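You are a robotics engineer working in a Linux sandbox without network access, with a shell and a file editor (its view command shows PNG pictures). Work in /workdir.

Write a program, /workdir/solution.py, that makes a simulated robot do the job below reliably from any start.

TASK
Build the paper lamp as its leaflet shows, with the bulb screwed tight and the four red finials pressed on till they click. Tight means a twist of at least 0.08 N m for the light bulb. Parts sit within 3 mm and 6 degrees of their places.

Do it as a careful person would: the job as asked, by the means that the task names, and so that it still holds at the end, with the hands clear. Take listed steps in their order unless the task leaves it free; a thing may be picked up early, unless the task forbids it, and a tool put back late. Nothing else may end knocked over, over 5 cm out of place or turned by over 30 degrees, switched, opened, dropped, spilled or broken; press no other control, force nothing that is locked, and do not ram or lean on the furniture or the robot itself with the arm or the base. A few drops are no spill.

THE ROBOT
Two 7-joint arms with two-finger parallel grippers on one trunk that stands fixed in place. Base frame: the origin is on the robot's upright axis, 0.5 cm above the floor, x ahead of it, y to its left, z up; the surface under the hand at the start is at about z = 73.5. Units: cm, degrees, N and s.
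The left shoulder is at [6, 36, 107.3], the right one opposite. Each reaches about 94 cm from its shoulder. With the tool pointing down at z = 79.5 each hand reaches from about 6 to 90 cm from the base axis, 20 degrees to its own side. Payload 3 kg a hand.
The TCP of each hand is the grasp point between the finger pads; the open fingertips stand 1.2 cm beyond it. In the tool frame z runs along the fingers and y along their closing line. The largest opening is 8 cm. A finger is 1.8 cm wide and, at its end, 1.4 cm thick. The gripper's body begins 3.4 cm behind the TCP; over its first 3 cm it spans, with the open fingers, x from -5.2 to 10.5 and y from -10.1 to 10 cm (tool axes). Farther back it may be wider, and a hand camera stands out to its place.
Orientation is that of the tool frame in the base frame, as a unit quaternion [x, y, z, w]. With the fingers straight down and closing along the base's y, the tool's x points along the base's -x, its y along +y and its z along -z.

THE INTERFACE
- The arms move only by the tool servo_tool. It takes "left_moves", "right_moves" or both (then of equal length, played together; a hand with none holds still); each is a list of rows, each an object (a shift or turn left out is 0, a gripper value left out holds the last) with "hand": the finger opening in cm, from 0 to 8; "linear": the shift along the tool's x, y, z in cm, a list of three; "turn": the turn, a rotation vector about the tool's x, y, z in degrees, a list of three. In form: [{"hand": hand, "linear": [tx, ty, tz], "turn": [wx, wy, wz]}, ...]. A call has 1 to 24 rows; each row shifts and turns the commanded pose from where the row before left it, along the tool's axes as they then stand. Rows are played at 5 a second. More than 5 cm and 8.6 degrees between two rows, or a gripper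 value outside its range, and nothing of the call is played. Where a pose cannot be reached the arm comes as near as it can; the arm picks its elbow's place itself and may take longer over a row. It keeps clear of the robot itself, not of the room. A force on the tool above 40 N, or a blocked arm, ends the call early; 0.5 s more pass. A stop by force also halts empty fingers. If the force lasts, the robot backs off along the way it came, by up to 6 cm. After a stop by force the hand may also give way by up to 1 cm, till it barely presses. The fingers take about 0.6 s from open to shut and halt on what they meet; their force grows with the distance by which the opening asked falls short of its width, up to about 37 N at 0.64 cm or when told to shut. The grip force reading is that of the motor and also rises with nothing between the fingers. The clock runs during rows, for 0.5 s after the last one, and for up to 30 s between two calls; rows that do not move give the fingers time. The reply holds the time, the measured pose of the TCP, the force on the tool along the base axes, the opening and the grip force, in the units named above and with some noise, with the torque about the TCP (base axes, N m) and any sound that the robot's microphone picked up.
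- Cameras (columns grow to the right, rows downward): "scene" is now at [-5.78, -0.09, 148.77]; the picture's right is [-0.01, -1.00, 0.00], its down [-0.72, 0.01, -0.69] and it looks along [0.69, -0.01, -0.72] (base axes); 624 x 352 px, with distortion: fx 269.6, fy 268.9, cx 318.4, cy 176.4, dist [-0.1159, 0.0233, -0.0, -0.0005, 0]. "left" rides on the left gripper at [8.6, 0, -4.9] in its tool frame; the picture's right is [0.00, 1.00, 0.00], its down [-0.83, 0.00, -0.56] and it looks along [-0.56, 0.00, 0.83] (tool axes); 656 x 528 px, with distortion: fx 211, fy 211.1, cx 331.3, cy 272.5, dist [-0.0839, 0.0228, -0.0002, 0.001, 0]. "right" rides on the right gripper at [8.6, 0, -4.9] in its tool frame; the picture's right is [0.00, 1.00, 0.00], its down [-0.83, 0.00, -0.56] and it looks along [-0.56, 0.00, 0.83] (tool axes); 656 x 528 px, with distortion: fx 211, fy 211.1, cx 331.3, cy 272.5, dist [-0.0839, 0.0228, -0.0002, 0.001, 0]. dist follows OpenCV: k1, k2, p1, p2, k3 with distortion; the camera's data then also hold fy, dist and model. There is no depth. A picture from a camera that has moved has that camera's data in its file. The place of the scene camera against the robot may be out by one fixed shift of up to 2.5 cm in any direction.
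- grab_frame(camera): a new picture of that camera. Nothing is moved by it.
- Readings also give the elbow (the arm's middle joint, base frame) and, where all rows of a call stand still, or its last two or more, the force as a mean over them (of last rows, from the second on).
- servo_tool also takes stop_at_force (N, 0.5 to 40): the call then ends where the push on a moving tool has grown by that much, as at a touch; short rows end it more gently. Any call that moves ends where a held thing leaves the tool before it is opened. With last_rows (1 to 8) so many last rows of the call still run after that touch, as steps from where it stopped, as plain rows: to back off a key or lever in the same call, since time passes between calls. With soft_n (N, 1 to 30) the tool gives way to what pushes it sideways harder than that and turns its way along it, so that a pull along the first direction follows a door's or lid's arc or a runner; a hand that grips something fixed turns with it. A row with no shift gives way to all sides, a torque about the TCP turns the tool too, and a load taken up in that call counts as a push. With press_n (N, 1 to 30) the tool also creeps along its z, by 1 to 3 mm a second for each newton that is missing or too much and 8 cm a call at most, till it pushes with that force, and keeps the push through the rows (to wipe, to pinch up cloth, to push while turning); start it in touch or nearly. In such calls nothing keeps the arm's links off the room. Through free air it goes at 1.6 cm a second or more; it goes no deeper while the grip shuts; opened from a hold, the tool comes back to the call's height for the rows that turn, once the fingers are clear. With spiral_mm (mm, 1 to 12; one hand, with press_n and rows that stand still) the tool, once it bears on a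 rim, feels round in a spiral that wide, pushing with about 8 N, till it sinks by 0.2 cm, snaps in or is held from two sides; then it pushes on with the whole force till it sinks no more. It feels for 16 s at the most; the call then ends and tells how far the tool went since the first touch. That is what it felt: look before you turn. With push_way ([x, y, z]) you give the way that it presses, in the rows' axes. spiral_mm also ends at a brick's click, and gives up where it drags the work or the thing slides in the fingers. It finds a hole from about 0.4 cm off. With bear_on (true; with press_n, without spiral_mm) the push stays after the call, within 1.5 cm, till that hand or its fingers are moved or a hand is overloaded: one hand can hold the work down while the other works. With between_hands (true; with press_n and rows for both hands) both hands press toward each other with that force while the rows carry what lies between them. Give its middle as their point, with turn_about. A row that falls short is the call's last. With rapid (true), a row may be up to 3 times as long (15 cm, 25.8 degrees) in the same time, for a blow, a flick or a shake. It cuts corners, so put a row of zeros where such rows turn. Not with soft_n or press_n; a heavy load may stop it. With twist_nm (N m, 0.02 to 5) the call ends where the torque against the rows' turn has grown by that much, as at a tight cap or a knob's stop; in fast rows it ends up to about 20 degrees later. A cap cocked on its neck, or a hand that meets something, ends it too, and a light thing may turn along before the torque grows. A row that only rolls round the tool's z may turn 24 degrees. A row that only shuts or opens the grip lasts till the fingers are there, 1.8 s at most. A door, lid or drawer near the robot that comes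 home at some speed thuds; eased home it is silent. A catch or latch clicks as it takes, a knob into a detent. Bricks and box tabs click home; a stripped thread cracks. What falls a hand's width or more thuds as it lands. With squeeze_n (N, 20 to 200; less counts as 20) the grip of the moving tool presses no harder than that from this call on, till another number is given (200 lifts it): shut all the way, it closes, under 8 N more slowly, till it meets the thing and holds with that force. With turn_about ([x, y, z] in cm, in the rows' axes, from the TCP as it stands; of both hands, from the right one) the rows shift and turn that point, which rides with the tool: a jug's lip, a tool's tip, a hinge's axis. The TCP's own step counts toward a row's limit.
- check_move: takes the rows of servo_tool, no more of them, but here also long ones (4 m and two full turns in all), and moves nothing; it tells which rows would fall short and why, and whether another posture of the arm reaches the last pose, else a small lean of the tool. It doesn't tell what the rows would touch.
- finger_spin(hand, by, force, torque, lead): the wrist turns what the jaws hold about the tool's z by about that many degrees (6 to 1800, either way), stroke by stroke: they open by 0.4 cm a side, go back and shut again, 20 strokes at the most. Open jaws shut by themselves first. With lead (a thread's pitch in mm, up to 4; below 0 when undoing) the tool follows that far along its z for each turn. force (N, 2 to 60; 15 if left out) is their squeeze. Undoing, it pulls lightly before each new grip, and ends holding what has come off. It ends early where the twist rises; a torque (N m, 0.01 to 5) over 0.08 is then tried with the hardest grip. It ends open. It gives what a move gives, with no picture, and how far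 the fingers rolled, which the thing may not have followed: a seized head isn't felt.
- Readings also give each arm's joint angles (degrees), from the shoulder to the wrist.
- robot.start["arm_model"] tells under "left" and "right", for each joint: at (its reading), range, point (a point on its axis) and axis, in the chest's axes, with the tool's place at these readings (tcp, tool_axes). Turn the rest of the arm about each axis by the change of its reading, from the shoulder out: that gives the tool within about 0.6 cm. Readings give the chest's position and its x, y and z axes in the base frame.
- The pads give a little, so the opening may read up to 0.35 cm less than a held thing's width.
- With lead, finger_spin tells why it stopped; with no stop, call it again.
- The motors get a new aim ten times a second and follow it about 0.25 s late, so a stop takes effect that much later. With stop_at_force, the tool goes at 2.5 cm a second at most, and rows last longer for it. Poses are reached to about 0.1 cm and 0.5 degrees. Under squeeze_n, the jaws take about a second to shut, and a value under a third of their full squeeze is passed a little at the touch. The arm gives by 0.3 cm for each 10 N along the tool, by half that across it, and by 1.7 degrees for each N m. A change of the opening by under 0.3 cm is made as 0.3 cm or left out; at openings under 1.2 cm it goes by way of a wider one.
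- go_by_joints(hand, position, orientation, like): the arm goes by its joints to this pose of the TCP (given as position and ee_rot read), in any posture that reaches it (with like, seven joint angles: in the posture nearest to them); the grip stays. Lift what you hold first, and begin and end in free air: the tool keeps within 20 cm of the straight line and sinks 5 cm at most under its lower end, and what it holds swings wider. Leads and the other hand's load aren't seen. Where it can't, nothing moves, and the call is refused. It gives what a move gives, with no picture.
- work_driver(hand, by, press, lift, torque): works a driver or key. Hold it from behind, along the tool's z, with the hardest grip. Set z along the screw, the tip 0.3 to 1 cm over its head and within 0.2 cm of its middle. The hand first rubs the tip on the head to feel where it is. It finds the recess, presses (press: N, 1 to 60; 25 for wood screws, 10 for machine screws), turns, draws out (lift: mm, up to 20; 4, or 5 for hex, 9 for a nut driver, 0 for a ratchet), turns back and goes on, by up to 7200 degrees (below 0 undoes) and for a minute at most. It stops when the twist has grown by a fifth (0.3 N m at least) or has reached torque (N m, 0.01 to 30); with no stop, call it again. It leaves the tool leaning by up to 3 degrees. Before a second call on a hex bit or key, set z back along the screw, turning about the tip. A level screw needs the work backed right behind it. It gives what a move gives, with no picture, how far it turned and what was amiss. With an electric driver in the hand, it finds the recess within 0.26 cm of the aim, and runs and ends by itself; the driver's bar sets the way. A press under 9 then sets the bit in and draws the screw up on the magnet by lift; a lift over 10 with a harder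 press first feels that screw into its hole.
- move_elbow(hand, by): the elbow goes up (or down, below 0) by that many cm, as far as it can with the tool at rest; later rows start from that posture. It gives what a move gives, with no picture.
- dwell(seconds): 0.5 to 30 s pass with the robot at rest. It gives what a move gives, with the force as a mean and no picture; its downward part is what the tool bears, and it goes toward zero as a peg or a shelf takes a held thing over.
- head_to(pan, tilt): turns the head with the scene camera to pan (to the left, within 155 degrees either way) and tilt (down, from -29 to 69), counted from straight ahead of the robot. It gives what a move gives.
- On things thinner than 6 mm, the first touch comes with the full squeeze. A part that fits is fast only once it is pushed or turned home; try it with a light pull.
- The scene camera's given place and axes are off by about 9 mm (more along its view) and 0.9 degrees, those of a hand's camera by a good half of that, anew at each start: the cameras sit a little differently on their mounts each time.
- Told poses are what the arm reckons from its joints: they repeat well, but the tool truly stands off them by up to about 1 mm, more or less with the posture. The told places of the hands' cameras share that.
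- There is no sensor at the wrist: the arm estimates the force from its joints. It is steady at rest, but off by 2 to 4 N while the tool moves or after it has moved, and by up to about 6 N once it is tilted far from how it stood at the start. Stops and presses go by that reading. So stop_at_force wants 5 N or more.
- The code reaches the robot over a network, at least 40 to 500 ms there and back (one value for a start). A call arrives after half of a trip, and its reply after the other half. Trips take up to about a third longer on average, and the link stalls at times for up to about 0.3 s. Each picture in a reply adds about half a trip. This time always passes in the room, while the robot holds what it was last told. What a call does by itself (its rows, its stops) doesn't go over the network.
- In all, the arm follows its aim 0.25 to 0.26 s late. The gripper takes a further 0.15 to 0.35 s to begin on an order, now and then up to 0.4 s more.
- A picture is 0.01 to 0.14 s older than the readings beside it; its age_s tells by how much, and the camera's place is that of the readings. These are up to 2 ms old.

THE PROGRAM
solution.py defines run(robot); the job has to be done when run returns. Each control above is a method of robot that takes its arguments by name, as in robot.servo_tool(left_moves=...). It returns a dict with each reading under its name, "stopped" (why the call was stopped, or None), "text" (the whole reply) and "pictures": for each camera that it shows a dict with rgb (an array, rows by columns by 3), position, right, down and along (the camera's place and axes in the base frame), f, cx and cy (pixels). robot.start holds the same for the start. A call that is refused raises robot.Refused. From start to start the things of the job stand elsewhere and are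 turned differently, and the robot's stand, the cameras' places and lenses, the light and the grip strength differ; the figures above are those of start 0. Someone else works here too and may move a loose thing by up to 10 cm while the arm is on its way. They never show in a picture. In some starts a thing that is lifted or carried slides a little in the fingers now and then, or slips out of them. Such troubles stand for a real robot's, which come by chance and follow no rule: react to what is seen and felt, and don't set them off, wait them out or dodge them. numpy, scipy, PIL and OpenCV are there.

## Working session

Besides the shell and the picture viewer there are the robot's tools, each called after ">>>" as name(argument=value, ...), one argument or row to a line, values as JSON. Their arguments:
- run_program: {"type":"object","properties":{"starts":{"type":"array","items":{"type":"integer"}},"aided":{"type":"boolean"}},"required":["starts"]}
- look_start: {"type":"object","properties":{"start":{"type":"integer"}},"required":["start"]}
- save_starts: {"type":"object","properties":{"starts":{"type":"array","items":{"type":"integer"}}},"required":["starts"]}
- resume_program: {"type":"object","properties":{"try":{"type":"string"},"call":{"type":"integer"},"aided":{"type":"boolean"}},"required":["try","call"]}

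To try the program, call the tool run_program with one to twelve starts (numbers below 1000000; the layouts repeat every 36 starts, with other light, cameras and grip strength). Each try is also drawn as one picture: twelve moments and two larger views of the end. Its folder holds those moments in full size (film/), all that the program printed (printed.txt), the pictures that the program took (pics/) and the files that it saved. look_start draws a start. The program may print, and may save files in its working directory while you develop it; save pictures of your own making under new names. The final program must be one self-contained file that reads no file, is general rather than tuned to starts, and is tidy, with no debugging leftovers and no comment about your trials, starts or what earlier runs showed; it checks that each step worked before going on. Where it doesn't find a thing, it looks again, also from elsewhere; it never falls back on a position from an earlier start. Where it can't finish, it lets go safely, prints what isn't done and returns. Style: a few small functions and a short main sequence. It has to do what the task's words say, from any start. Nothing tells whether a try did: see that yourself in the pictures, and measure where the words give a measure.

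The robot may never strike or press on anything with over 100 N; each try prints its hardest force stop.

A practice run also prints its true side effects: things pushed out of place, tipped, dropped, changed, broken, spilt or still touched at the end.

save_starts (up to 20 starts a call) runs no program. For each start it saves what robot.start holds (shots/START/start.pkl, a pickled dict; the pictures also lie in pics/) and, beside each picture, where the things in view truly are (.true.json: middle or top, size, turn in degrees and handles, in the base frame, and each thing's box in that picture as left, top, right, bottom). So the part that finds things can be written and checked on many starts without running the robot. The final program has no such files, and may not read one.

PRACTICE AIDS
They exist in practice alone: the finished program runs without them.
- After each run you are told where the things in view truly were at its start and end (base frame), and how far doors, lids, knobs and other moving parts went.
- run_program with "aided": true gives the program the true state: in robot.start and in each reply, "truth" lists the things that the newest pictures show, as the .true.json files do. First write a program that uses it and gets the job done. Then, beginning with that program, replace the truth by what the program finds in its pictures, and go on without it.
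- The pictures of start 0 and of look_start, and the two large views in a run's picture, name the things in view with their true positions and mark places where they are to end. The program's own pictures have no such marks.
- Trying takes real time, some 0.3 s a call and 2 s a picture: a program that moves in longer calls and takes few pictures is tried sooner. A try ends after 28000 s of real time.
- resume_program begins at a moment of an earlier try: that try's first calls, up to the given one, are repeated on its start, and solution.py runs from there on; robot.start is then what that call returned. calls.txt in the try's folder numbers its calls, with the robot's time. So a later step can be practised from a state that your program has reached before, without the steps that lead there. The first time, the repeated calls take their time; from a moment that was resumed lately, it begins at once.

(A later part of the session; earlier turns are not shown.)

```bash
cd /workdir; wc src/*; cat src/a_model.py src/b_arm.py
```

```text
  289  1588 11983 src/a_model.py
  137   811  6904 src/b_arm.py
  345  2505 18834 src/c_plan.py
  261  1897 14749 src/d_see.py
  130  1015  7054 src/e_find.py
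  271  1300 10777 src/f_handle.py
 1433  9116 70301 total
"""Builds the paper lamp on its plinth: bulb, four posts, four panels, top frame, four finials.

Every thing has a known shape and a pose that is fitted to the hand cameras' pictures. The same
shapes tell which grasps and ways are clear. Poses are 4 x 4 matrices; units are cm and degrees.
"""
import re
from collections import namedtuple
from copy import copy
from functools import cache
from itertools import product

import cv2
import numpy as np
from numpy.linalg import inv, norm
from scipy.spatial import KDTree
from scipy.spatial.transform import Rotation

RANDOM = np.random.default_rng(0)


class Trouble(Exception):
    """A step did not work."""


# ---------------------------------------------------------------- poses

def pose(x=0, y=0, z=0, yaw=0, pitch=0, roll=0):
    T = np.eye(4)
    T[:3, :3] = Rotation.from_euler("ZYX", [yaw, pitch, roll], degrees=True).as_matrix()
    T[:3, 3] = x, y, z
    return T


def apply(T, points):
    return np.asarray(points) @ T[..., :3, :3].swapaxes(-1, -2) + T[..., None, :3, 3]


def raised(T, height):
    T = T.copy()
    T[..., 2, 3] += height
    return T


def between(a, b, share):
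    change = inv(a) @ b
    part = pose(*share * change[:3, 3])
    part[:3, :3] = Rotation.from_rotvec(share * turn_of(change), degrees=True).as_matrix()
    return a @ part


def turn_of(T):
    return Rotation.from_matrix(T[:3, :3]).as_rotvec(degrees=True)


def unit(v):
    return v / (norm(v, axis=-1, keepdims=True) + 1e-12)


def dot(a, b):
    return (a * b).sum(-1)


def across(v, axis):
    """The direction nearest to v that is square to the axis."""
    return unit(v - dot(v, unit(axis))[..., None] * unit(axis))


UP = np.array([0, 0, 1])
DOWN = pose(pitch=180)
QUARTERS = [pose(yaw=a) for a in (0, 90, 180, 270)]


# ---------------------------------------------------------------- shapes

class Shape:
    """Boxes that block and hide; sharp edges (point, direction, weight); round skin (point, normal)."""

    def __init__(self):
        self.boxes, self.edges, self.skin = [], np.zeros((0, 7)), np.zeros((0, 6))

    def solid(self, half_x, half_y, low, high, x=0, y=0):
        self.boxes.append(np.array([[x - half_x, y - half_y, low], [x + half_x, y + half_y, high]]))
        return self

    def line(self, a, b):
        way = np.subtract(b, a)
        steps = np.linspace(0, 1, 2 * int(norm(way) / 0.2) + 3)[1::2, None]
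        weight = min(1, 3 / norm(way))
        self.edges = np.r_[self.edges, np.c_[a + steps * way, 0 * steps + [*unit(way), weight]]]

    def outline(self, corners, *levels):
        for a, b in zip(corners, np.roll(corners, 1, 0)):
            for z in levels:
                self.line([*a, z], [*b, z])
            if len(levels) > 1:
                self.line([*a, levels[0]], [*a, levels[1]])
        return self

    def box(self, half_x, half_y, low, high, x=0, y=0):
        self.outline(rectangle(half_x, half_y, x, y), low, high)
        return self.solid(half_x, half_y, low, high, x, y)

    def turned(self, heights, radii):
        slants = np.arctan2(-np.diff(radii), np.diff(heights))
        knots = np.c_[np.repeat(radii, 2)[1:-1], np.repeat(heights, 2)[1:-1], np.repeat(slants, 2)]
        r, z, slant = np.concatenate([np.linspace(a, b, int(norm(b - a) / 0.08) + 1, endpoint=False)
                                      for a, b in zip(knots, knots[1:])]).T
        out, up = np.cos(slant), np.sin(slant)
        self.skin = np.concatenate([np.c_[x * r, y * r, z, x * out, y * out, up] for x, y in circle(1, count=72)])
        return self

    @property
    def core(self):
        """Points well inside the boxes."""
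        return np.concatenate([0.4 * corners_of(box) + 0.6 * box.mean(0) for box in self.boxes])

    @cache
    def cloud(self, gap):
        """Points all over the boxes, at most gap apart."""
        axes = [[np.linspace(a, b, int((b - a) / gap) + 2) for a, b in box.T] for box in self.boxes]
        return np.array([p for box, grid in zip(self.boxes, axes) for p in product(*grid)
                         if (p == box).any()])


def corners_of(box):
    return np.array(list(product(*box.T)))


def rectangle(half_x, half_y, x=0, y=0):
    return np.array([[1, 1], [-1, 1], [-1, -1], [1, -1]]) * [half_x, half_y] + [x, y]


def circle(radius, x=0, y=0, count=32):
    angles = np.arange(count) * 2 * np.pi / count
    return np.c_[x + radius * np.cos(angles), y + radius * np.sin(angles)]


@cache
def fingers(opening):
    shape = Shape()
    for side in (1, -1):
        shape.solid(0.9, 0.7, -0.6, 1.2, y=side * (opening / 2 + 0.7))
        shape.solid(1.05, 1.3, -3.7, -1.2, y=side * (opening / 2 + 1.3))
    return shape


def kit_shapes():
    board = Shape().box(17, 38, TABLE, 0).box(2.4, 12.4, 0, 1.5, 11.5, 23.7)
    board.box(0.7, 10.95, 0, 1.6, 2.5, -24.9).box(0.7, 10.95, 0, 1.6, 9.5, -24.9)
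    board.solid(1.8, 1.8, 0, 1.6, -5, 13.5).outline(circle(1.8, -5, 13.5), 1.6)
    plinth = Shape().box(9, 9, 0, 1.36).box(8.4, 8.4, 1.36, 3.2).solid(1.5, 1.5, 3.2, 5.16)
    plinth.outline(circle(0.87), 5.16).outline(circle(1.62), 5.16)
    frame = Shape().outline(rectangle(7.8, 7.8), 0, 1.4).outline(rectangle(4.6, 4.6), 0, 1.4)
    for x, y in rectangle(PITCH, PITCH):
        plinth.outline(rectangle(0.735, 0.735, x, y), 3.2)
        frame.outline(circle(0.52, x, y), 1.4)
    for side in (PITCH, -PITCH):
        frame.solid(1.6, 7.8, 0, 1.4, x=side).solid(7.8, 1.6, 0, 1.4, y=side)
    groove = [[1.2, -1.2], [1.2, -0.38], [0.7, -0.38], [0.7, 0.38], [1.2, 0.38]]
    post = Shape().box(0.7, 0.7, 0, 1.4).solid(0.4, 0.4, 16.4, 18.9)
    for half_x, half_y, x, y in [(0.95, 0.95, -0.25, -0.25), (0.41, 0.41, 0.79, 0.79),
                                 (1.2, 0.41, 0, -0.79), (0.41, 1.2, -0.79, 0)]:
        post.solid(half_x, half_y, 1.4, 16.4, x, y)
    post.outline([[-1.2, -1.2], *groove, [1.2, 1.2], *np.flip(groove)], 1.4, 16.4)
    post.turned([16.4, 18.6, 18.9], [0.45, 0.45, 0.27])
    bulb = Shape().solid(0.8, 0.8, 0, 3.2).solid(1.5, 1.5, 3.2, 6.3)
    bulb.turned([0, 0.15, 1.75, 1.85, 2.8, 4, 4.7, 5.5, 6.23, 6.58],
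                [0, 0.7, 0.75, 0.85, 1.12, 1.75, 1.84, 1.72, 1.17, 0])
    finial = Shape().solid(1, 1, 0, 2.4)
    finial.turned([0, 0.03, 1.35, 1.7, 2, 2.25, 2.4, 2.5], [0.9, 1.05, 1.09, 1, 0.83, 0.58, 0.3, 0])
    leaflet = Shape().outline(rectangle(14.85, 21, x=14.85), 0)
    for x in np.arange(1.5, 30, 3):
        leaflet.solid(1.6, 21.5, -1, 0, x=x)
    return dict(board=board, plinth=plinth, frame=frame, post=post, bulb=bulb, finial=finial,
                panel=Shape().box(5.45, 0.3, 0, 14.9), leaflet=leaflet,
                room=Shape().solid(70, 5, 0, 100, y=WALL + 5).solid(70, 15, 0, 4, y=-CLUTTER - 15))


def grasps(holds, yaws, leans=range(-60, 61, 10), backs=(0,)):
    """Tool poses in a part's frame: each hold, turned round the part, leaning and drawn back."""
    turned = [pose(yaw=yaw) @ hold for hold, yaw in product(holds, yaws)]
    leaning = [pose(pitch=lean) @ pose(z=back) @ DOWN for lean, back in product(leans, backs)]
    return [a @ b for a, b in product(turned, leaning)]


def touches(yaws, leans):
    """Tool poses in which the fingertips just reach down to the origin."""
    return [raised(T, 0.9 * abs(T[2, 0])) for T in grasps([pose()], yaws, leans, [1.2])]


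WIDE = 8        # the largest opening of the jaws
TABLE = -0.9    # the table's top, from the board's top
WALL = 59       # the wall on the left, from the board's middle
CLUTTER = 51    # the same for other people's things on the right
PITCH = 6.2     # from the lamp's middle to a post's, along either side
SHAPES = kit_shapes()
HAND = (Shape().solid(2.3, 8.6, -5, -3.6).solid(1.7, 9.6, -5, -3.7).solid(2.3, 10.4, -7, -5)
        .solid(3.2, 10.4, -11, -7).solid(1.1, 1.7, -8, -4.4, x=-4.1).solid(4.5, 9, -20, -11.5))
HAND_POINTS = np.r_[HAND.cloud(2), Shape().solid(1.8, 2.2, -9, -4.1, x=9.3).cloud(2)]
ROUND, SQUARE = range(0, 360, 15), range(0, 360, 90)

GRASPS = dict(
    bulb=grasps([pose(z=4.75, roll=a) for a in range(-40, 41, 20)], ROUND, range(-100, 101, 10), [0.3])
    + grasps([pose(z=3.3, roll=77)], ROUND, ROUND, [0.3]),
    post=grasps([pose(z=15.7)], SQUARE) + grasps([pose(z=15.1)], SQUARE, range(-90, 91, 10), (0.8, 1.4))
    + grasps([pose(z=z) for z in (5, 9, 13)], SQUARE, (60, 90, 120), [0.7])
    + grasps([pose(z=z) for z in (7, 9, 11)], SQUARE, [90], [1.7]),
    panel=grasps([pose(x, 0, z) for x in (0, -2, 2, -4.4, 4.4) for z in (14.1, 14.8)], (0, 180)),
    frame=grasps([pose(0, y, z) for y in (PITCH, -PITCH) for z in (1.4, 1.7)], SQUARE),
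    finial=grasps([pose(x, 0, 1.45) for x in (0, -0.5, 0.5)], range(0, 360, 10), range(-60, 61, 5), (0, 0.85)))

# The parts in the leaflet's order. A part's origin is the end that goes in first, over `depth` cm.
# Each seat lists its equivalent poses on the plinth; `lying` is how the part lies on the board.
Kind = namedtuple("Kind", "width squeeze middle depth lying seats")
KINDS = dict(
    bulb=Kind(3.6, 20, 4.75, 0.8, pose(z=1.83, pitch=76.5) @ pose(z=-4.75),
              [[pose(z=4.45, yaw=a) for a in ROUND[::2]]]),
    post=Kind(2.4, 200, 8.9, 1.4, pose(-8.9, 0, 1.2, pitch=90),
              [[q @ pose(-PITCH, -PITCH, 1.8)] for q in QUARTERS]),
    panel=Kind(0.58, 200, 7.45, 15, pose(7.45, 0, 0.3, -90, 0, 90),
               [[q @ pose(0, PITCH, 3.2, a) for a in (0, 180)] for q in QUARTERS]),
    frame=Kind(3.2, 200, 0.7, 2.5, pose(), [[raised(q, 18.2) for q in QUARTERS]]),
    finial=Kind(2.1, 200, 1.2, 0.9, pose(),
                [[q @ pose(PITCH, PITCH, 19.8, a) for a in ROUND[::2]] for q in QUARTERS]))
RACKS = dict(post=[pose(11.5, 14.4 + 6.2 * i, 0.1) for i in range(4)],
             panel=[pose(6, -16.5 - 5.6 * i) for i in range(4)])


class Thing:
    """A shape, or a place for one, that rides on a base: the board, the plinth, a hand or none."""

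    def __init__(self, name, local, base=None, lost=False):
        self.name, self.shape, self.kind = name, SHAPES[name], KINDS.get(name)
        self.local, self.base, self.lost = local, base, lost
        self.unsure = self.done = False

    @property
    def T(self):
        return self.base.T @ self.local if self.base else self.local

    @property
    def middle(self):
        return self.T[:3, 3] + self.T[:3, 2] * (self.kind.middle if self.kind else 0)

    @property
    def upright(self):
        return self.T[2, 2] > 0.97

    @property
    def held(self):
        return isinstance(self.base, Arm)

    @property
    def seated(self):
        return bool(self.base) and self.base.name == "plinth"

    def width(self, grasp):
        """How wide it is between the jaws; only the bulb is ever taken end to end."""
        return np.where(abs(grasp[..., 2, 1]) > 0.9, 6.5, self.kind.width)

    def put(self, T, base=None):
        self.local, self.base = inv(base.T) @ T if base else T, base

    def pivot(self):
        """The frame in which its pose is corrected: the hand's, or a level one at its foot or middle."""
        if self.held:
            return self.base.T
        x, y, _ = self.T[:3, 1]
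        return pose(*self.T[:3, 3] if self.upright else self.middle, np.degrees(np.arctan2(-x, y)))


class World:
    """The arms, and the things as they were last seen."""

    def __init__(self, robot):
        reading, self.sounds, self.mishaps = dict(robot.start), set(), 0
        self.arms = [Arm(robot, reading, self.sounds, name, side) for name, side in (("left", 1), ("right", -1))]
        ahead = pose(60, 0, 75)    # the middle of the arms' reach on the table, where the search begins
        self.board, self.plinth = Thing("board", ahead), Thing("plinth", ahead)
        self.things = [self.board, Thing("room", pose(), self.board)]
        self.things += [Thing(name, T, self.board) for name in RACKS for T in RACKS[name]]

    def named(self, name):
        return [thing for thing in self.things if thing.name == name]

    def on_board(self, T):
        return (inv(self.board.T) @ T)[..., :3, 3]


# ---------------------------------------------------------------- arms

UPPER_ARM, FOREARM = 32.7, 39.3
UNDERARM = np.array([(*point, side) for side in np.linspace(-5.5, 12.5, 7)
                     for point in [*circle(5.2, count=12)[4:8], *product(range(0, 30, 3), [5.2])]])
Limb = namedtuple("Limb", "wrist elbow inward span bend")    # inward: from the tool's axis to the wrist


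class Arm:
    def __init__(self, robot, reading, sounds, name, side):
        self.robot, self.reading, self.sounds, self.name, self.side = robot, reading, sounds, name, side
        self.shoulder = np.array([6, 36 * side, 107.3])
        self.load, self.opening, self.parked = None, self.width, False
        self.aim, self.readings = self.T, 1
        self.told_mount = inv(self.T) @ camera_pose(reading["pictures"][name])
        self.mount = self.told_mount

    @property
    def T(self):
        T = pose(*self.reading[self.name + "_position"])
        T[:3, :3] = Rotation.from_quat(self.reading[self.name + "_ee_rot"]).as_matrix()
        return T

    @property
    def width(self):
        return self.reading[self.name + "_grip_width"]

    def limb(self, position, axis):
        """How the arm stands, with its elbow upright, for a tool's position and pointing axis."""
        hub, bend = position - 20.7 * axis, 1
        back = self.shoulder - hub + 20 * UP
        for _ in range(3):
            inward = across(back, axis)
            wrist = hub + 8.8 * inward
            out = wrist - self.shoulder
            span = norm(out, axis=-1, keepdims=True)
            along = ((span ** 2 + UPPER_ARM ** 2 - FOREARM ** 2) / (2 * span)).clip(-UPPER_ARM, UPPER_ARM)
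            elbow = self.shoulder + along * unit(out) + np.sqrt(UPPER_ARM ** 2 - along ** 2) * across(UP, out)
            over = across(UP + unit(out * [1, 1, 0]), elbow - wrist)
            back, bend = unit(elbow - wrist) + 0.2 * over, np.minimum(bend, -dot(axis, over))
        return Limb(wrist, elbow, inward, span[..., 0], bend)

    def posture(self, T):
        """Position, pointing axis and last joint's angle: what changes evenly in a move."""
        inward = self.limb(T[..., :3, 3], T[..., :3, 2]).inward
        roll = self.side * np.degrees(np.arctan2(dot(inward, T[..., :3, 1]), dot(inward, T[..., :3, 0])))
        return np.concatenate([T[..., :3, 3], T[..., :3, 2], ((roll + 225) % 360 - 225)[..., None]], -1)

    def tool(self, posture):
        position, axis = posture[..., :3], unit(posture[..., 3:6])
        inward, roll = self.limb(position, axis).inward, np.radians(self.side * posture[..., 6:])
        x = np.cos(roll) * inward - np.sin(roll) * np.cross(axis, inward)
        T = np.tile(np.eye(4), (*x.shape[:-1], 1, 1))
        T[..., :3, :] = np.stack([x, np.cross(axis, x), axis, position], -1)
        return T

    def strain(self, T):
        """Grows to 1 toward the arm's limits: of its span, of the wrist's bend and roll, and at the trunk."""
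        limb, roll = self.limb(T[..., :3, 3], T[..., :3, 2]), self.posture(T)[..., 6]
        return np.max([(abs(limb.span - 50) - 11.5) / 10, (0.62 - limb.bend) / 0.2, (abs(roll + 45) - 102) / 60,
                       (24 - norm(limb.elbow[..., :2], axis=-1)) / 4], 0)

    def forearm(self, T):
        """Points under the wrist and the forearm, and points round the elbow."""
        wrist, elbow, inward, _, _ = self.limb(T[..., :3, 3], T[..., :3, 2])
        back, hinge = unit(elbow - 8 * UP - wrist), np.cross(T[..., :3, 2], inward)
        under = UNDERARM @ np.stack([back, unit(np.cross(back, hinge)), -self.side * hinge], -2)
        return wrist[..., None, :] + under, elbow[..., None, :] + np.c_[circle(10.5, count=12), [0] * 12]

    def tips(self):
        """Points on the fingers and on what they hold, in the tool's frame."""
        points = fingers(self.opening).cloud(1)
        return np.r_[points, apply(self.load.local, self.load.shape.cloud(1.5))] if self.load else points

    def call(self, control, **arguments):
        """Rows go on from the commanded pose; this keeps track of it, averaging over the readings."""
        try:
            reply = getattr(self.robot, control)(**arguments)
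        except self.robot.Refused as refusal:
            self.aim = self.T
            raise Trouble(f"the {self.name} arm refuses: {refusal}") from None
        self.reading.update(reply)
        self.sounds.update(re.findall(r"\w+", str(reply.get("heard", ""))))
        miss = inv(self.aim) @ self.T
        followed = not reply["stopped"] and norm(miss[:3, 3]) < 0.3 and norm(turn_of(miss)) < 1.2
        self.readings = min(self.readings + 1, 5) if followed and control == "servo_tool" else 1
        self.aim = between(self.aim, self.T, 1 / self.readings)
        self.check_load()
        return reply

    def check_load(self):
        part = self.load
        if part and abs(self.width - self.opening) > 0.1 + 0.25 * self.opening ** 0.5:
            part.put(part.T)
            part.lost, self.load = True, None
            self.grip(max(self.opening, self.width) + PLAY)
            raise Trouble(f"the {part.name} is not in the {self.name} hand")

    def play(self, poses, **options):
        """One row for each pose."""
        for start in range(0, len(poses), 24):
            rows = []
            for T in poses[start:start + 24]:
                change, self.aim = inv(self.aim) @ T, T
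                rows.append(dict(linear=change[:3, 3].tolist(), turn=turn_of(change).tolist()))
            reply = self.call("servo_tool", **{self.name + "_moves": rows}, **options)
            if reply["stopped"] or not np.allclose(self.aim, T, atol=[0.005] * 3 + [0.2]):
                break
        return reply

    def move(self, *poses, step=4.6, **options):
        """Goes straight from pose to pose, in rows of at most step cm."""
        path = []
        for a, b in zip((self.aim, *poses), poses):
            count = int(max(norm((b - a)[:3, 3]) / step, norm(turn_of(inv(a) @ b)) / 8.2)) + 1
            path += [between(a, b, (i + 1) / count) for i in range(count)]
        return self.play(path + path[-1:], **options)

    def grip(self, opening, squeeze=200):
        self.call("servo_tool", **{self.name + "_moves": [dict(hand=float(min(opening, WIDE)))]}, squeeze_n=squeeze)
        self.opening = self.width

    def look(self):
        """A new view. Its camera pose also tells the tool's pose, more finely than the readings."""
        picture = self.robot.grab_frame(camera=self.name)["pictures"][self.name]
        T = camera_pose(picture) @ inv(self.told_mount)
        self.reading[self.name + "_position"] = T[:3, 3]
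        self.reading[self.name + "_ee_rot"] = Rotation.from_matrix(T[:3, :3]).as_quat()
        return View(self, picture)


def camera_pose(picture):
    T = np.eye(4)
    T[:3] = np.transpose([picture[key] for key in ("right", "down", "along", "position")])
    return T
```

```bash
cd /workdir; cat src/c_plan.py
```

```text
# ---------------------------------------------------------------- planning

CLEAR, HEADROOM = 1.6, 0.8    # room kept beside and under a travelling hand
PLAY = 0.9                    # how much wider than a part the fingers open
READY = pose(z=-2.8)          # where the fingers come from, and go back to
AWKWARD = 3                   # the extra effort that it is worth moving a part to avoid
OVERLAP = 20                  # how far a hand may go into the other's half of the board


class Relief:
    """The heights of all things but one, to tell where a hand has room."""
    CELL, CORNER, SIZE = 0.2, np.array([0, -90]), np.array([650, 900])

    def __init__(self, world, without=None):
        self.heights = np.full(self.SIZE, world.board.T[2, 3] + TABLE, np.float32)
        self.widened = {}
        boxes = [apply(thing.T, corners_of(box))
                 for thing in world.things if thing is not without for box in thing.shape.boxes]
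        for corners in sorted(boxes, key=lambda c: c[:, 2].max()):
            hull = cv2.convexHull(np.stack(self.cells(corners)[::-1], 1))
            cv2.fillConvexPoly(self.heights, hull, corners[:, 2].max())

    def cells(self, points):
        return tuple(np.clip((points[..., i] - self.CORNER[i]) / self.CELL + 0.5, 0, self.SIZE[i] - 1)
                     .astype(np.int32) for i in (0, 1))

    def depth(self, points, margin):
        """How far a set of points has to rise to clear everything within margin of it."""
        size = 2 * round(margin / self.CELL) + 1
        if size not in self.widened:
            disc = cv2.getStructuringElement(cv2.MORPH_ELLIPSE, (size, size))
            self.widened[size] = cv2.dilate(self.heights, disc)
        return (self.widened[size][self.cells(points)] - points[..., 2]).max(-1)

    def rise(self, arm, T, tips, margin):
        """The same for tool poses T: for the tips (fingers and load), the hand and the forearm."""
        forearm, elbow = arm.forearm(T)
        return np.max([self.depth(apply(T, tips), margin), self.depth(apply(T, HAND_POINTS), 0.2 + 1.1 * margin),
                       self.depth(forearm, 1.2 + 1.5 * margin) + 0.6, self.depth(elbow, CLEAR)], 0)

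    def above(self, arm, T, tips, least=0, margin=CLEAR):
        """The tool poses straight over T from which it is safe to travel."""
        return raised(T, np.maximum(self.rise(arm, T, tips, margin) + HEADROOM + 0.05, least))


def courses(ends):
    """The straight way between two postures, then ever longer ones; each leg has four postures to a row."""
    paths = [ends]
    for size in np.linspace(2, 30, 400):
        vias = ends + RANDOM.random((2, 1)) ** 3 * (ends[::-1] - ends)
        vias[:, :3] += size * RANDOM.uniform([-1, -0.6, -0.2], [0.2, 0.6, 1], (2, 3))
        vias[:, 3:6] = unit(vias[:, 3:6] - size / 5 * RANDOM.random((2, 1)) ** 3 * UP)
        paths.append(np.array([ends[0], *vias, ends[1]]))
    rows = lambda path: abs(np.diff(path, axis=0) / [4, 4, 4, 0.14, 0.14, 0.14, 8]).max(1)
    for path in sorted(paths, key=lambda path: rows(path).sum() + len(path)):
        yield [np.linspace(a, b, 4 * int(n) + 5) for a, b, n in zip(path, path[1:], rows(path))]


def route(world, arm, goal):
    """Tool poses from here to straight over the goal, round whatever is in the way."""
    relief, tips = Relief(world, arm.load), arm.tips()
    for margin in (CLEAR, 1.5 * CLEAR, 3 * CLEAR):
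        for way in courses(arm.posture(relief.above(arm, np.array([arm.T, goal]), tips, margin=margin))):
            legs = [arm.tool(leg) for leg in way]
            if all((arm.strain(leg[1:]) < 1).all() and (relief.rise(arm, leg, tips, CLEAR) < -HEADROOM).all()
                   for leg in legs):
                return [legs[0][0]] + [T for leg in legs for T in leg[4::4]]
    raise Trouble(f"the {arm.name} hand has no clear way")


def follow(arm, poses):
    if arm.move(*poses)["stopped"] or not np.allclose(arm.T, poses[-1], atol=[0.06] * 3 + [1.2]):
        raise Trouble(f"the {arm.name} hand was stopped on its way")


def easy_pose(world, arm, T):
    """A pose like T that the arm reaches with ease, clear of the trunk and of all things."""
    postures = np.tile(arm.posture(T), (500, 1))
    postures[:, :2] += np.linspace(0, 40, 500)[:, None] * unit(RANDOM.normal(size=(500, 2)))
    postures[:, 6] = postures[:, 6].clip(-185, 95)
    poses = Relief(world, arm.load).above(arm, arm.tool(postures), arm.tips())
    easy = (arm.strain(poses) < 0.8) & (apply(poses, [[0, 0, -20]])[:, 0, 0] > 32)
    easy &= arm.side * world.on_board(poses)[:, 1] > -OVERLAP
    if not easy.any():
        raise Trouble(f"the {arm.name} hand has no room there")
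    return poses[easy.argmax()]


def straighten(arm):
    """Sets the elbow upright, as the plans have it, where it has drifted aside."""
    position, axis = arm.aim[:3, 3], arm.aim[:3, 2]
    wrist, elbow, inward, _, _ = arm.limb(position, axis)
    if norm(elbow - arm.reading[arm.name + "_elbow"]) > 1.2:
        level, hinge = unit(np.cross(UP, wrist - arm.shoulder)), np.cross(axis, inward)
        swing, twist = arm.side * np.degrees(np.arctan2(
            [level[0], np.cross(level, hinge) @ unit(elbow - wrist)], [level[1], level @ hinge]))
        _, lift, _, fold, _, bend, _ = arm.reading[arm.name + "_joint angles"]
        arm.call("go_by_joints", hand=arm.name, position=position.tolist(),
                 orientation=Rotation.from_matrix(arm.aim[:3, :3]).as_quat().tolist(),
                 like=[swing, lift, 0, fold, twist, bend, arm.posture(arm.aim)[6]])


def go(world, arm, goal):
    poses = route(world, arm, goal)
    for stretch in np.array_split(poses, len(poses) // 8 + 1):
        follow(arm, stretch)
        straighten(arm)


def park(world, arm):
    """Takes a hand to its end of the board."""
    go(world, arm, easy_pose(world, arm, world.board.T @ pose(-2, 42 * arm.side, 32, 90 * arm.side) @ DOWN))
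    arm.parked = True


def travel(world, arm, goal):
    """Takes the hand to the clear place over the goal, with the other hand out of its way."""
    for other in world.arms:
        if other is not arm and not other.parked:
            park(world, other)
    arm.parked = False
    go(world, arm, goal)


def overlook(world, arm, T):
    travel(world, arm, easy_pose(world, arm, T @ DOWN))
    return arm.look()


def awkwardness(world, part, places, grasps, openings):
    """How awkward it is to come at the part, by arm, place and grasp; infinite where it cannot be."""
    relief, body, shut = Relief(world, part), part.shape.cloud(1.5), fingers(0.01).cloud(1)
    opened = shut + np.sign(shut) * [0, 0.5, 0] * np.resize(openings, (len(grasps), 1, 1))
    costs = np.full((2, len(places), len(grasps)), np.inf)
    for (a, arm), (p, place) in product(enumerate(world.arms), enumerate(places)):
        T = place.T @ grasps
        level = (abs(T[:, 2, 1]) < 0.45) | (part.name == "panel")    # a leaning panel needs slanting jaws
        some = np.flatnonzero((T[:, 2, 2] < -0.45) & level & (arm.strain(T) < 1)
                              & (arm.side * world.on_board(place.T)[1] > -OVERLAP))
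        some = some[relief.rise(arm, T[some], opened[some], 0) < -0.1]
        T, ready, tips = T[some], T[some] @ READY, opened[some]
        lift = relief.depth(apply(place.T, body), CLEAR) + HEADROOM
        strain = arm.strain(np.array([relief.above(arm, T, tips, lift), relief.above(arm, ready, tips)])).max(0)
        cost = 6 * (1 + T[:, 2, 2]) + 4 * abs(T[:, 2, 1]) + 2 * strain.clip(0) ** 4
        cost += sum(1.5 * (relief.rise(arm, T, tips, margin) > -0.1) for margin in (0.2, 0.4, 0.8))
        costs[a, p, some] = np.where((relief.rise(arm, ready, tips, 0) < 0) & (strain < 0.96), cost, np.inf)
    return costs + RANDOM.uniform(0, world.mishaps / 3, len(grasps))    # after a mishap, others get a chance


def efforts(world, part, places, grasps):
    """The same for holding it: best near its end that goes in, and not end to end."""
    costs = awkwardness(world, part, places, grasps, part.width(grasps) + PLAY)
    return costs + 0.3 * abs(grasps[:, :3, 3]).sum(1) + 8 * grasps[:, 2, 1] ** 2


def easiest(world, part, holds):
    """The hand and the hold that come at a standing part with the most ease."""
    holds = np.array(holds)
    costs = efforts(world, part, [part], holds)[:, 0]
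    costs += [abs(arm.posture(part.T @ holds)[:, 6] + 45) / 200 + arm.parked for arm in world.arms]
    if np.isinf(costs.min()):
        raise Trouble(f"no hand can get over the {part.name}")
    a, h = np.unravel_index(costs.argmin(), costs.shape)
    return world.arms[a], holds[h]


def usable_grasps(part):
    """The grasps that keep the part off the gripper's body, after the one that it is held in."""
    grasps = np.array(GRASPS[part.name])
    inside = apply(inv(grasps), part.shape.cloud(0.8))
    hits = np.any([((inside > low) & (inside < high)).all(2).any(1) for low, high in HAND.boxes], 0)
    return np.array([inv(part.local)] * part.held + list(grasps[~hits]))


def vacant(world, place, part):
    return all(norm(thing.middle - place.middle) > 1.8 for thing in world.named(part.name) if thing is not part)


def seats(world, part):
    """The free seats for a part, the farthest first; each is a list of equivalent places."""
    places = [[Thing(part.name, T, world.plinth) for T in seat] for seat in part.kind.seats]
    return sorted((seat for seat in places if vacant(world, seat[0], part)), key=lambda seat: -seat[0].T[0, 3])


def holders(world, part):
    """The free holes and slots that hold a post or a panel up, whichever way round."""
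    if part.name not in RACKS:
        return []
    poses = [(T, world.board) for T in RACKS[part.name]] + [(seat[0], world.plinth) for seat in part.kind.seats]
    if part.name == "panel":    # its rack also takes it on a long edge
        poses += [(T @ pose(-7.45 * side, 0, 5.45, pitch=90 * side), world.board)
                  for T, side in product(RACKS["panel"], (1, -1))]
    turns = QUARTERS if part.name == "post" else QUARTERS[::2]
    places = [Thing(part.name, T @ turn, base) for (T, base), turn in product(poses, turns)]
    return [place for place in places if vacant(world, place, part)]


def open_places(world, part, room, count):
    """Some places on the board where the part can lie with room all round."""
    relief, poses = Relief(world, part), []
    for yaw, turn in product(ROUND, QUARTERS):
        T = np.tile(pose(yaw=yaw) @ part.kind.lying @ turn, (1000, 1, 1))
        T[:, :2, 3] += RANDOM.uniform([-14, -35], [14, 35], (1000, 2))
        under = apply(T, part.shape.cloud(2)) * [1, 1, 0]
        free = relief.depth(apply(world.board.T, under), room) < 0.1
        poses += list(T[free & (abs(under) <= [16.5, 38, 0]).all((1, 2))])
    return [Thing(part.name, T, world.board) for T in RANDOM.permutation(poses)[:count]]


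def rests(world, part):
    """Places where the part can be put down, to be taken up in another way or by the other hand."""
    return holders(world, part) + (open_places(world, part, 2, 70) if part.name != "panel" else [])


Step = namedtuple("Step", "arm part grasp place")


def first_step(world, part, goals, stops):
    """The first step of the easiest way to one of the goals, direct or by the stops, if there is any."""
    places, grasps = [part] + stops + goals, usable_grasps(part)
    first = grasps[:1] if part.held else grasps[efforts(world, part, [part], grasps).min((0, 1)) < np.inf]
    if not len(first):
        return None
    grasps = grasps if stops else first
    costs = efforts(world, part, places, grasps)
    if part.held:
        costs[:, 0] = np.inf
        costs[world.arms.index(part.base), 0, 0] = 0
    hops = np.array([(costs[:, [i]] + costs).min((0, 2)) for i in range(1 + len(stops))]) + 8
    hops += [5 * (not place.upright) for place in places]
    togo = np.array([0 if place in goals else np.inf for place in places])
    for _ in range(2):
        togo[1:len(hops)] = (hops[1:] + togo).min(1)
    p = np.argmin(hops[0] + togo)
    a, g = np.unravel_index(np.argmin(costs[:, 0] + costs[:, p]), costs[:, 0].shape)
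    return Step(world.arms[a], part, grasps[g], places[p]) if p else None


def seating_step(world, parts):
    """The next step in filling the farthest free seat. A part that is seated only moves to a farther one."""
    parts = sorted(parts, key=lambda part: (part.seated, norm((part.middle - world.plinth.middle)[:2])))
    for rank, relay, part in product(range(4), (False, True), parts):
        for seat in seats(world, part)[rank:rank + 1]:
            if not part.seated or (seat[0].T[0, 3] > part.T[0, 3] + 0.01 and not relay):
                if step := first_step(world, part, seat, rests(world, part) if relay else []):
                    return step


def rescue_step(world):
    """Moves a finial that the finished lamp would shut in, as soon as a hand can get at it."""
    later = copy(world)
    later.things = [thing for thing in world.things if not thing.kind or thing.name == "finial"]
    later.things += [Thing(name, seat[0], world.plinth) for name in KINDS for seat in KINDS[name].seats]
    for part in world.named("finial"):
        effort = lambda when, places: efforts(when, part, places, np.array(GRASPS["finial"])).min((0, 2))
        if not part.seated and effort(later, [part]) > effort(world, [part]) + AWKWARD:
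            places = open_places(world, part, 3, 50)
            places = [place for place, cost in zip(places, effort(later, places)) if cost < AWKWARD / 2]
            if step := first_step(world, part, places, []):
                return step


def clearing_step(world, part):
    """Moves away the loose post or finial that is most in the way to a part."""
    distance = lambda thing: norm(apply(thing.T, thing.shape.cloud(2)) - part.middle, axis=1).min()
    for other in sorted(world.named("post") + world.named("finial"), key=distance):
        near, far = (20, 6) if other.name == "post" else (part.kind.middle + 6, 20)
        if other is not part and other.upright and not other.seated and distance(other) < near:
            places = [place for place in open_places(world, other, 1.2, 2000) if distance(place) > far]
            if step := first_step(world, other, places, []):
                return step


def stroke_step(world, part, strokes, ends, opening):
    """The easiest of some strokes, if any can be made; each is a row of tool poses, with the part's end pose."""
    strokes = inv(part.T) @ strokes
    costs = awkwardness(world, part, [part], np.concatenate(strokes), opening).reshape(2, len(strokes), -1).max(2)
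    a, s = np.unravel_index(costs.argmin(), costs.shape)
    return Step(world.arms[a], part, strokes[s], Thing(part.name, ends[s])) if costs.min() < np.inf else None


def run_up(relief, panel, way):
    """The slide after which a panel is stopped or nearly tips; till then its edge would slip off a finger."""
    body = apply(panel.T, panel.shape.cloud(0.5))
    for length in np.arange(0.3, 12, 0.5):
        gaps = -relief.depth(body[:, None] + length * way, 0)
        if gaps.min() < -0.4 or gaps[dot(body - panel.middle, way) > 2.2].min() > 0.4:
            return length


def scoops(relief, panel, depth, slopes):
    """Strokes in which a slanting finger gets under a lying panel's edge and swings it up about the other one.

    The pad goes from its first slope to its last, and shutting the jaws makes the rest of the swing.
    """
    for edge, length, width in zip(SQUARE, (14.9, 10.9) * 2, (10.9, 14.9) * 2):
        local = pose(0, 0, 7.45, 180 * (panel.T[2, 1] < 0), edge) @ pose(0, -0.3, -length / 2)
        hinge = panel.T @ local
        way, tilt = across(-hinge[:3, 2], UP), np.degrees(np.arcsin(0.999 * hinge[2, 2]))
        if slide := 0.3 if tilt > 6 else run_up(relief, panel, way):
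            shifts = np.r_[-0.5, np.linspace(0, slide, 5), slide + np.array([0.1, 0.2, 0.4, 0.7, 1])]
            swings = (shifts - slide).clip(0) * max(slopes[1] - tilt - np.degrees(3 / length), 0)
            slants = np.interp(shifts - slide, [0, 0.4], slopes) - tilt - swings
            pads = [pose(*shift * way) @ hinge @ pose(roll=-swing) @ pose(z=length, roll=-slant)
                    @ pose(0, WIDE / 2, -depth) for shift, swing, slant in zip(shifts, swings, slants)]
            end = pads[-1] @ inv(local @ pose(0, 0.3, length - depth))
            for x, touch in product(np.linspace(-0.2, 0.2, 7) * width, touches((0, 180), [0])):
                yield pads @ pose(x) @ touch, end


def scooping_step(world, part, place):
    """The scoop with the flattest and deepest pad that there is room for, if the part is a panel in that place."""
    for depth, *slopes in [(1.2, 38, 38), (1, 45, 40), (0.7, 50, 40), (0.7, 55, 40), (0.7, 55, 48)]:
        strokes = part.name == "panel" and list(scoops(Relief(world, part), place, depth, slopes))
        if step := strokes and stroke_step(world, part, *zip(*strokes), WIDE):
            return step


def tipped(relief, place):
    """The same place as a part comes to rest there, tilted so that its middle is lowest."""
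    tilts = [pose(yaw=yaw, pitch=tilt) @ pose(yaw=-yaw) for tilt, yaw in product(range(0, 28, 3), ROUND)]
    T = pose(*place.middle) @ tilts @ pose(*-place.middle) @ place.T
    depths = relief.depth(apply(T, place.shape.cloud(1)), 0)
    return Thing(place.name, raised(T, depths)[depths.argmin()])


def pushing_step(world, part, hopeful):
    """A straight, free push that takes a lying part to where a hand can get it or, if hopeful, anywhere."""
    relief, body = Relief(world, part), part.shape.cloud(1)
    body = apply(part.T, body - (body - part.kind.middle * UP).clip(-0.4, 0.4))
    shifts = [shift for length in range(2, 25, 2) for shift in np.c_[circle(length, count=48), [0] * 48]
              if relief.depth(body + np.linspace(0, shift, length)[:, None], 0).max() < 0
              and world.on_board(pose(*part.middle + shift))[0] > -15.5]
    ends = [Thing(part.name, pose(*shift) @ part.T) for shift in shifts]
    costs = efforts(world, part, ends, usable_grasps(part)).min((0, 2))
    costs = np.minimum(costs + [norm(shift) / 3 for shift in shifts], RANDOM.uniform(50, 60, len(shifts)))
    for i in np.argsort(costs):
        if not (hopeful or costs[i] < 50 or costs[i] < 52 and scooping_step(world, part, tipped(relief, ends[i]))):
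            continue
        ahead = pose(*part.middle, np.degrees(np.arctan2(shifts[i][1], shifts[i][0])))
        x, y, z = min(apply(inv(ahead), body), key=lambda p: p[0] + abs(p[1]) + p[2])
        tips = [ahead @ pose(x + abs(y) + d, 0, z - 0.08) for d in np.linspace(-3, norm(shifts[i]) - 1.5, 9)]
        strokes = [tips @ touch for touch in touches(ROUND[::2], range(-45, 46, 15))]
        if step := stroke_step(world, part, strokes, [ends[i].T] * len(strokes), 0):
            return step
```

```bash
cd /workdir; cat src/f_handle.py
```

```text
# ---------------------------------------------------------------- handling

def refit(world, thing, views, spread, focus=None):
    """Corrects a thing's pose, unless the views show that it is not there; tells which."""
    before = thing.local
    there = fit(world, thing, views, spread, focus=focus, hidden=0.7) > SEEN
    if not there:
        thing.local = before
    return there


def confirm(world, thing, views):
    """Measures a thing anew. If it is gone or has moved much, the step has to be planned again."""
    before = thing.middle
    thing.lost = not refit(world, thing, views, CLOSE[thing.name])
    if thing.lost or norm(thing.middle - before) > 0.8:
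        raise Trouble(f"the {thing.name} is not where it was")


def sits_fast(world, arm, views):
    """Measures what a hand holds, which is alike in all its views; tells if it has not slid."""
    views = [copy(view) for view in views]
    for view in views:
        view.tool = arm.T
    part = arm.load
    usual, T = fit(world, part, views, HELD[part.name], hidden=0.7), part.T
    swings = range(-48, 49, 8) if len(part.shape.edges) else [0]    # a round part does not show its turn
    slid = [arm.T @ pose(z=z, pitch=angle) @ part.local for z, angle in product((0, 1), swings)]
    if usual < 0.55 and best_match(world, part, slid, views, SLID[part.name]) > max(usual + 0.15, SEEN):
        return False
    part.put(T, arm)
    return True


def reach(world, arm, part, grasp, opening):
    """Brings the fingers to a part, looking at it on the way."""
    arm.grip(opening)
    travel(world, arm, part.T @ grasp @ READY)
    confirm(world, part, [arm.look()])
    follow(arm, [part.T @ grasp @ READY])
    confirm(world, part, [arm.look()])
    T = part.T @ grasp
    if arm.move(T @ READY, T, step=0.4, stop_at_force=7)["stopped"]:
        withdraw(world, arm)
        raise Trouble(f"the fingers met something by the {part.name}")


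def withdraw(world, arm):
    follow(arm, [arm.aim @ READY, Relief(world).above(arm, arm.aim @ READY, arm.tips())])


def seize(world, arm, part, grasp):
    arm.grip(0, part.kind.squeeze)
    miss = inv(arm.T) @ part.T @ grasp    # the jaws centre the part, but only across themselves
    part.put(arm.T @ pose(miss[0, 3], 0, miss[2, 3], pitch=turn_of(miss)[1]) @ inv(grasp), arm)
    arm.load, arm.opening, part.done = part, float(part.width(grasp)), False
    arm.check_load()
    follow(arm, [Relief(world, part).above(arm, arm.aim, arm.tips(), 2)])


def take_aim(world, arm, place, depth, views):
    """Measures the held part and the way into its place, from both sides and from straight above."""
    relief, T = Relief(world, arm.load), raised(place.T @ inv(arm.load.local), depth + 3)
    for side in (3, -3, 0):
        spot = relief.above(arm, T @ pose(y=side), arm.tips())
        if not side or arm.strain(spot) < 0.96:
            go(world, arm, spot)
            views.append(arm.look())
    sits_fast(world, arm, views)
    confirm(world, place.base, views)
    refit(world, place.base, views, (0.1, 0.1, 0.05, 0.3, 0, 0), focus=raised(place.T, depth)[:3, 3])


def feels_in(arm):
    """Feels round for the hole under a short part; if that does not sink in, it may have turned in the hand."""
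    reply = arm.play([arm.aim] * 3, press_n=8, spiral_mm=4, push_way=(-arm.aim[2, :3]).tolist())
    return "it sank" in str(reply["stopped"])


def insert(world, arm, place):
    """Lowers the held part into its place, each time a little aside if it meets a rim; tells if it is in."""
    part = arm.load
    depth = part.kind.depth if place.seated else 1.6
    gap = lambda: part.T[2, 3] - place.T[2, 3]
    views = [arm.look()]
    sits_fast(world, arm, views)
    travel(world, arm, place.T @ inv(part.local))
    for attempt in range(12):
        take_aim(world, arm, place, depth, [] if attempt else views)
        aside = pose(yaw=137.5 * attempt)[:3, 0] * 0.11 * attempt ** 0.5
        T = pose(*aside) @ place.T @ inv(part.local)
        follow(arm, [raised(T, depth + 2), raised(T, depth + 0.6)])
        for height, step, force in (depth - 0.5, 0.1, 5), (0.3, 0.4, 8), (-0.3, 0.1, 6):
            if arm.move(raised(T, height), step=step, stop_at_force=force)["stopped"] or gap() > height + 0.3:
                break
        if part.name == "bulb" and place.seated and 0.38 < gap() < 1.1 and not feels_in(arm):
            break
        if gap() < min(0.65, 0.62 * depth) and sits_fast(world, arm, [arm.look()]):
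            return True
        follow(arm, [raised(T, depth + 1)])
    return False


def release(world, arm, place):
    part, arm.load = arm.load, None
    arm.grip(arm.width + PLAY)
    part.put(place.T)
    withdraw(world, arm)
    part.lost = not refit(world, part, [arm.look()], CLOSE[part.name]) or part.unsure


def put_down(world, arm):
    """Frees a hand: puts its part in a safe place, or else sets it down where it is."""
    part = arm.load
    step = first_step(world, part, [place for place in rests(world, part) if not place.seated], [])
    if step and insert(world, arm, step.place):
        return release(world, arm, step.place)
    arm.move(raised(arm.aim, -30), step=0.4, stop_at_force=6)
    release(world, arm, part)


def transfer(world, step):
    arm, part, grasp, place = step
    world.sounds.clear()
    if not part.held:
        reach(world, arm, part, grasp, part.width(grasp) + PLAY)
        seize(world, arm, part, grasp)
    if not insert(world, arm, place):
        put_down(world, arm)
        raise Trouble(f"the {part.name} does not go in")
    release(world, arm, place)


def nudge(world, step, opening):
    """Moves a lying part by a stroke of the fingers."""
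    arm, part, stroke, place = step
    reach(world, arm, part, stroke[0], opening)
    arm.move(*part.T @ stroke[1:], step=0.5, stop_at_force=9)
    part.put(place.T)


def push(world, step):
    nudge(world, step, 0)
    withdraw(world, step.arm)


def scoop_up(world, step):
    """Lifts a fallen panel by its edge and stands it in its rack."""
    nudge(world, step, WIDE)
    seize(world, step.arm, step.part, inv(step.part.T) @ step.arm.T)
    put_down(world, step.arm)


def screw_tight(world, bulb):
    """Takes the bulb from straight above and turns it till it resists."""
    arm, hold = easiest(world, bulb, grasps([pose(z=4.75)], ROUND, [0]))
    reach(world, arm, bulb, hold, bulb.kind.width + PLAY)
    for _ in range(5):
        if stop := arm.call("finger_spin", hand=arm.name, by=720, force=15, torque=0.13, lead=2.8)["stopped"]:
            break
    arm.grip(bulb.kind.width + PLAY)
    withdraw(world, arm)
    if "torque" not in str(stop):
        raise Trouble("the bulb does not get tight")
    bulb.local = pose(z=3.7)
    world.plinth.lost = not refit(world, world.plinth, [arm.look()], CLOSE["plinth"])


def press_home(world, finial):
    """Presses a finial down with the shut fingers, ever harder and then a little aslant, till it clicks."""
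    arm, hold = easiest(world, finial, grasps([pose(z=1.4)], ROUND, (-15, 0, 15), [3.1]))
    reach(world, arm, finial, hold, 0)
    start = arm.aim
    for force, slant in (15, 0), (25, 0), (34, 0), (25, 0.6), (25, 0.6):
        arm.move(pose(*RANDOM.choice(circle(slant)), -4.5) @ start, step=0.19, stop_at_force=force)
        follow(arm, [start])
        if world.sounds & {"snap", "click"}:
            settle(world, finial)
            finial.local = raised(finial.local, -0.2)
            return withdraw(world, arm)
    finial.lost = True
    raise Trouble("a finial does not click")


# ---------------------------------------------------------------- the job

FASTEN = dict(bulb=screw_tight, finial=press_home)


def settle(world, part):
    """Tells whether a part stands in a seat; if so, it rides on the plinth from now on."""
    for place in sum(seats(world, part), []):
        miss = inv(place.T) @ part.T
        if not part.held and norm(miss[:3, 3]) < 0.8 and norm(turn_of(miss) / [8, 8, 20]) < 1:
            part.put(place.T, world.plinth)
    return part.seated


def work_free(world, part):
    """Takes one step toward getting hold of a part that no hand can take as it lies."""
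    if step := scooping_step(world, part, part):
        return scoop_up(world, step)
    stroke = part.name != "bulb" and pushing_step(world, part, hopeful=False)    # a bulb would roll on
    if not stroke and (step := clearing_step(world, part)):
        return transfer(world, step)
    if stroke := stroke or pushing_step(world, part, hopeful=True):
        push(world, stroke)
    part.lost = True
    raise Trouble(f"a {part.name} lies where no hand can take it")


def advance(world, parts):
    """Takes one step toward having these parts built in."""
    for thing in world.things:
        if thing.lost:
            search(world, thing)
    for part in parts:
        if settle(world, part):
            if part.name in FASTEN:
                FASTEN[part.name](world, part)
            part.done, world.mishaps = True, 0
            return
    for arm in world.arms:
        if arm.load:
            step = arm.load in parts and seating_step(world, [arm.load])
            return transfer(world, step) if step else put_down(world, arm)
    movable = [part for part in world.named(parts[0].name) if part in parts or part.name in RACKS]
    step = (rescue_step(world) or seating_step(world, [part for part in parts if not part.upright])
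            or seating_step(world, [part for part in movable if part.upright]))
    return transfer(world, step) if step else work_free(world, parts[0])


def install(world, name):
    """Builds in all parts of a kind; after a mishap it looks and plans anew."""
    while len(world.named(name)) < len(KINDS[name].seats):
        world.things.append(Thing(name, world.board.T, lost=True))
    for _ in range(50):
        parts = [part for part in world.named(name) if not part.done]
        if not parts:
            return
        try:
            advance(world, parts)
        except Trouble as trouble:
            world.mishaps += 1
            if world.mishaps > 10:
                raise
            print(f"Trying again: {trouble}.")
    raise Trouble(f"a {name} takes too many steps")


def clear_hands(world):
    for arm in world.arms:
        try:
            if arm.load:
                put_down(world, arm)
            park(world, arm)
        except Trouble as trouble:
            print(f"The {arm.name} hand is not clear: {trouble}.")


def run(robot):
    world, to_do = World(robot), list(KINDS)
    try:
        survey(world)
        for name in KINDS:
            install(world, name)
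            to_do.remove(name)
        print("The lamp is built.")
    except Trouble as trouble:
        print(f"Stopping: {trouble}. Not done: {', '.join(to_do)}.")
    clear_hands(world)
```

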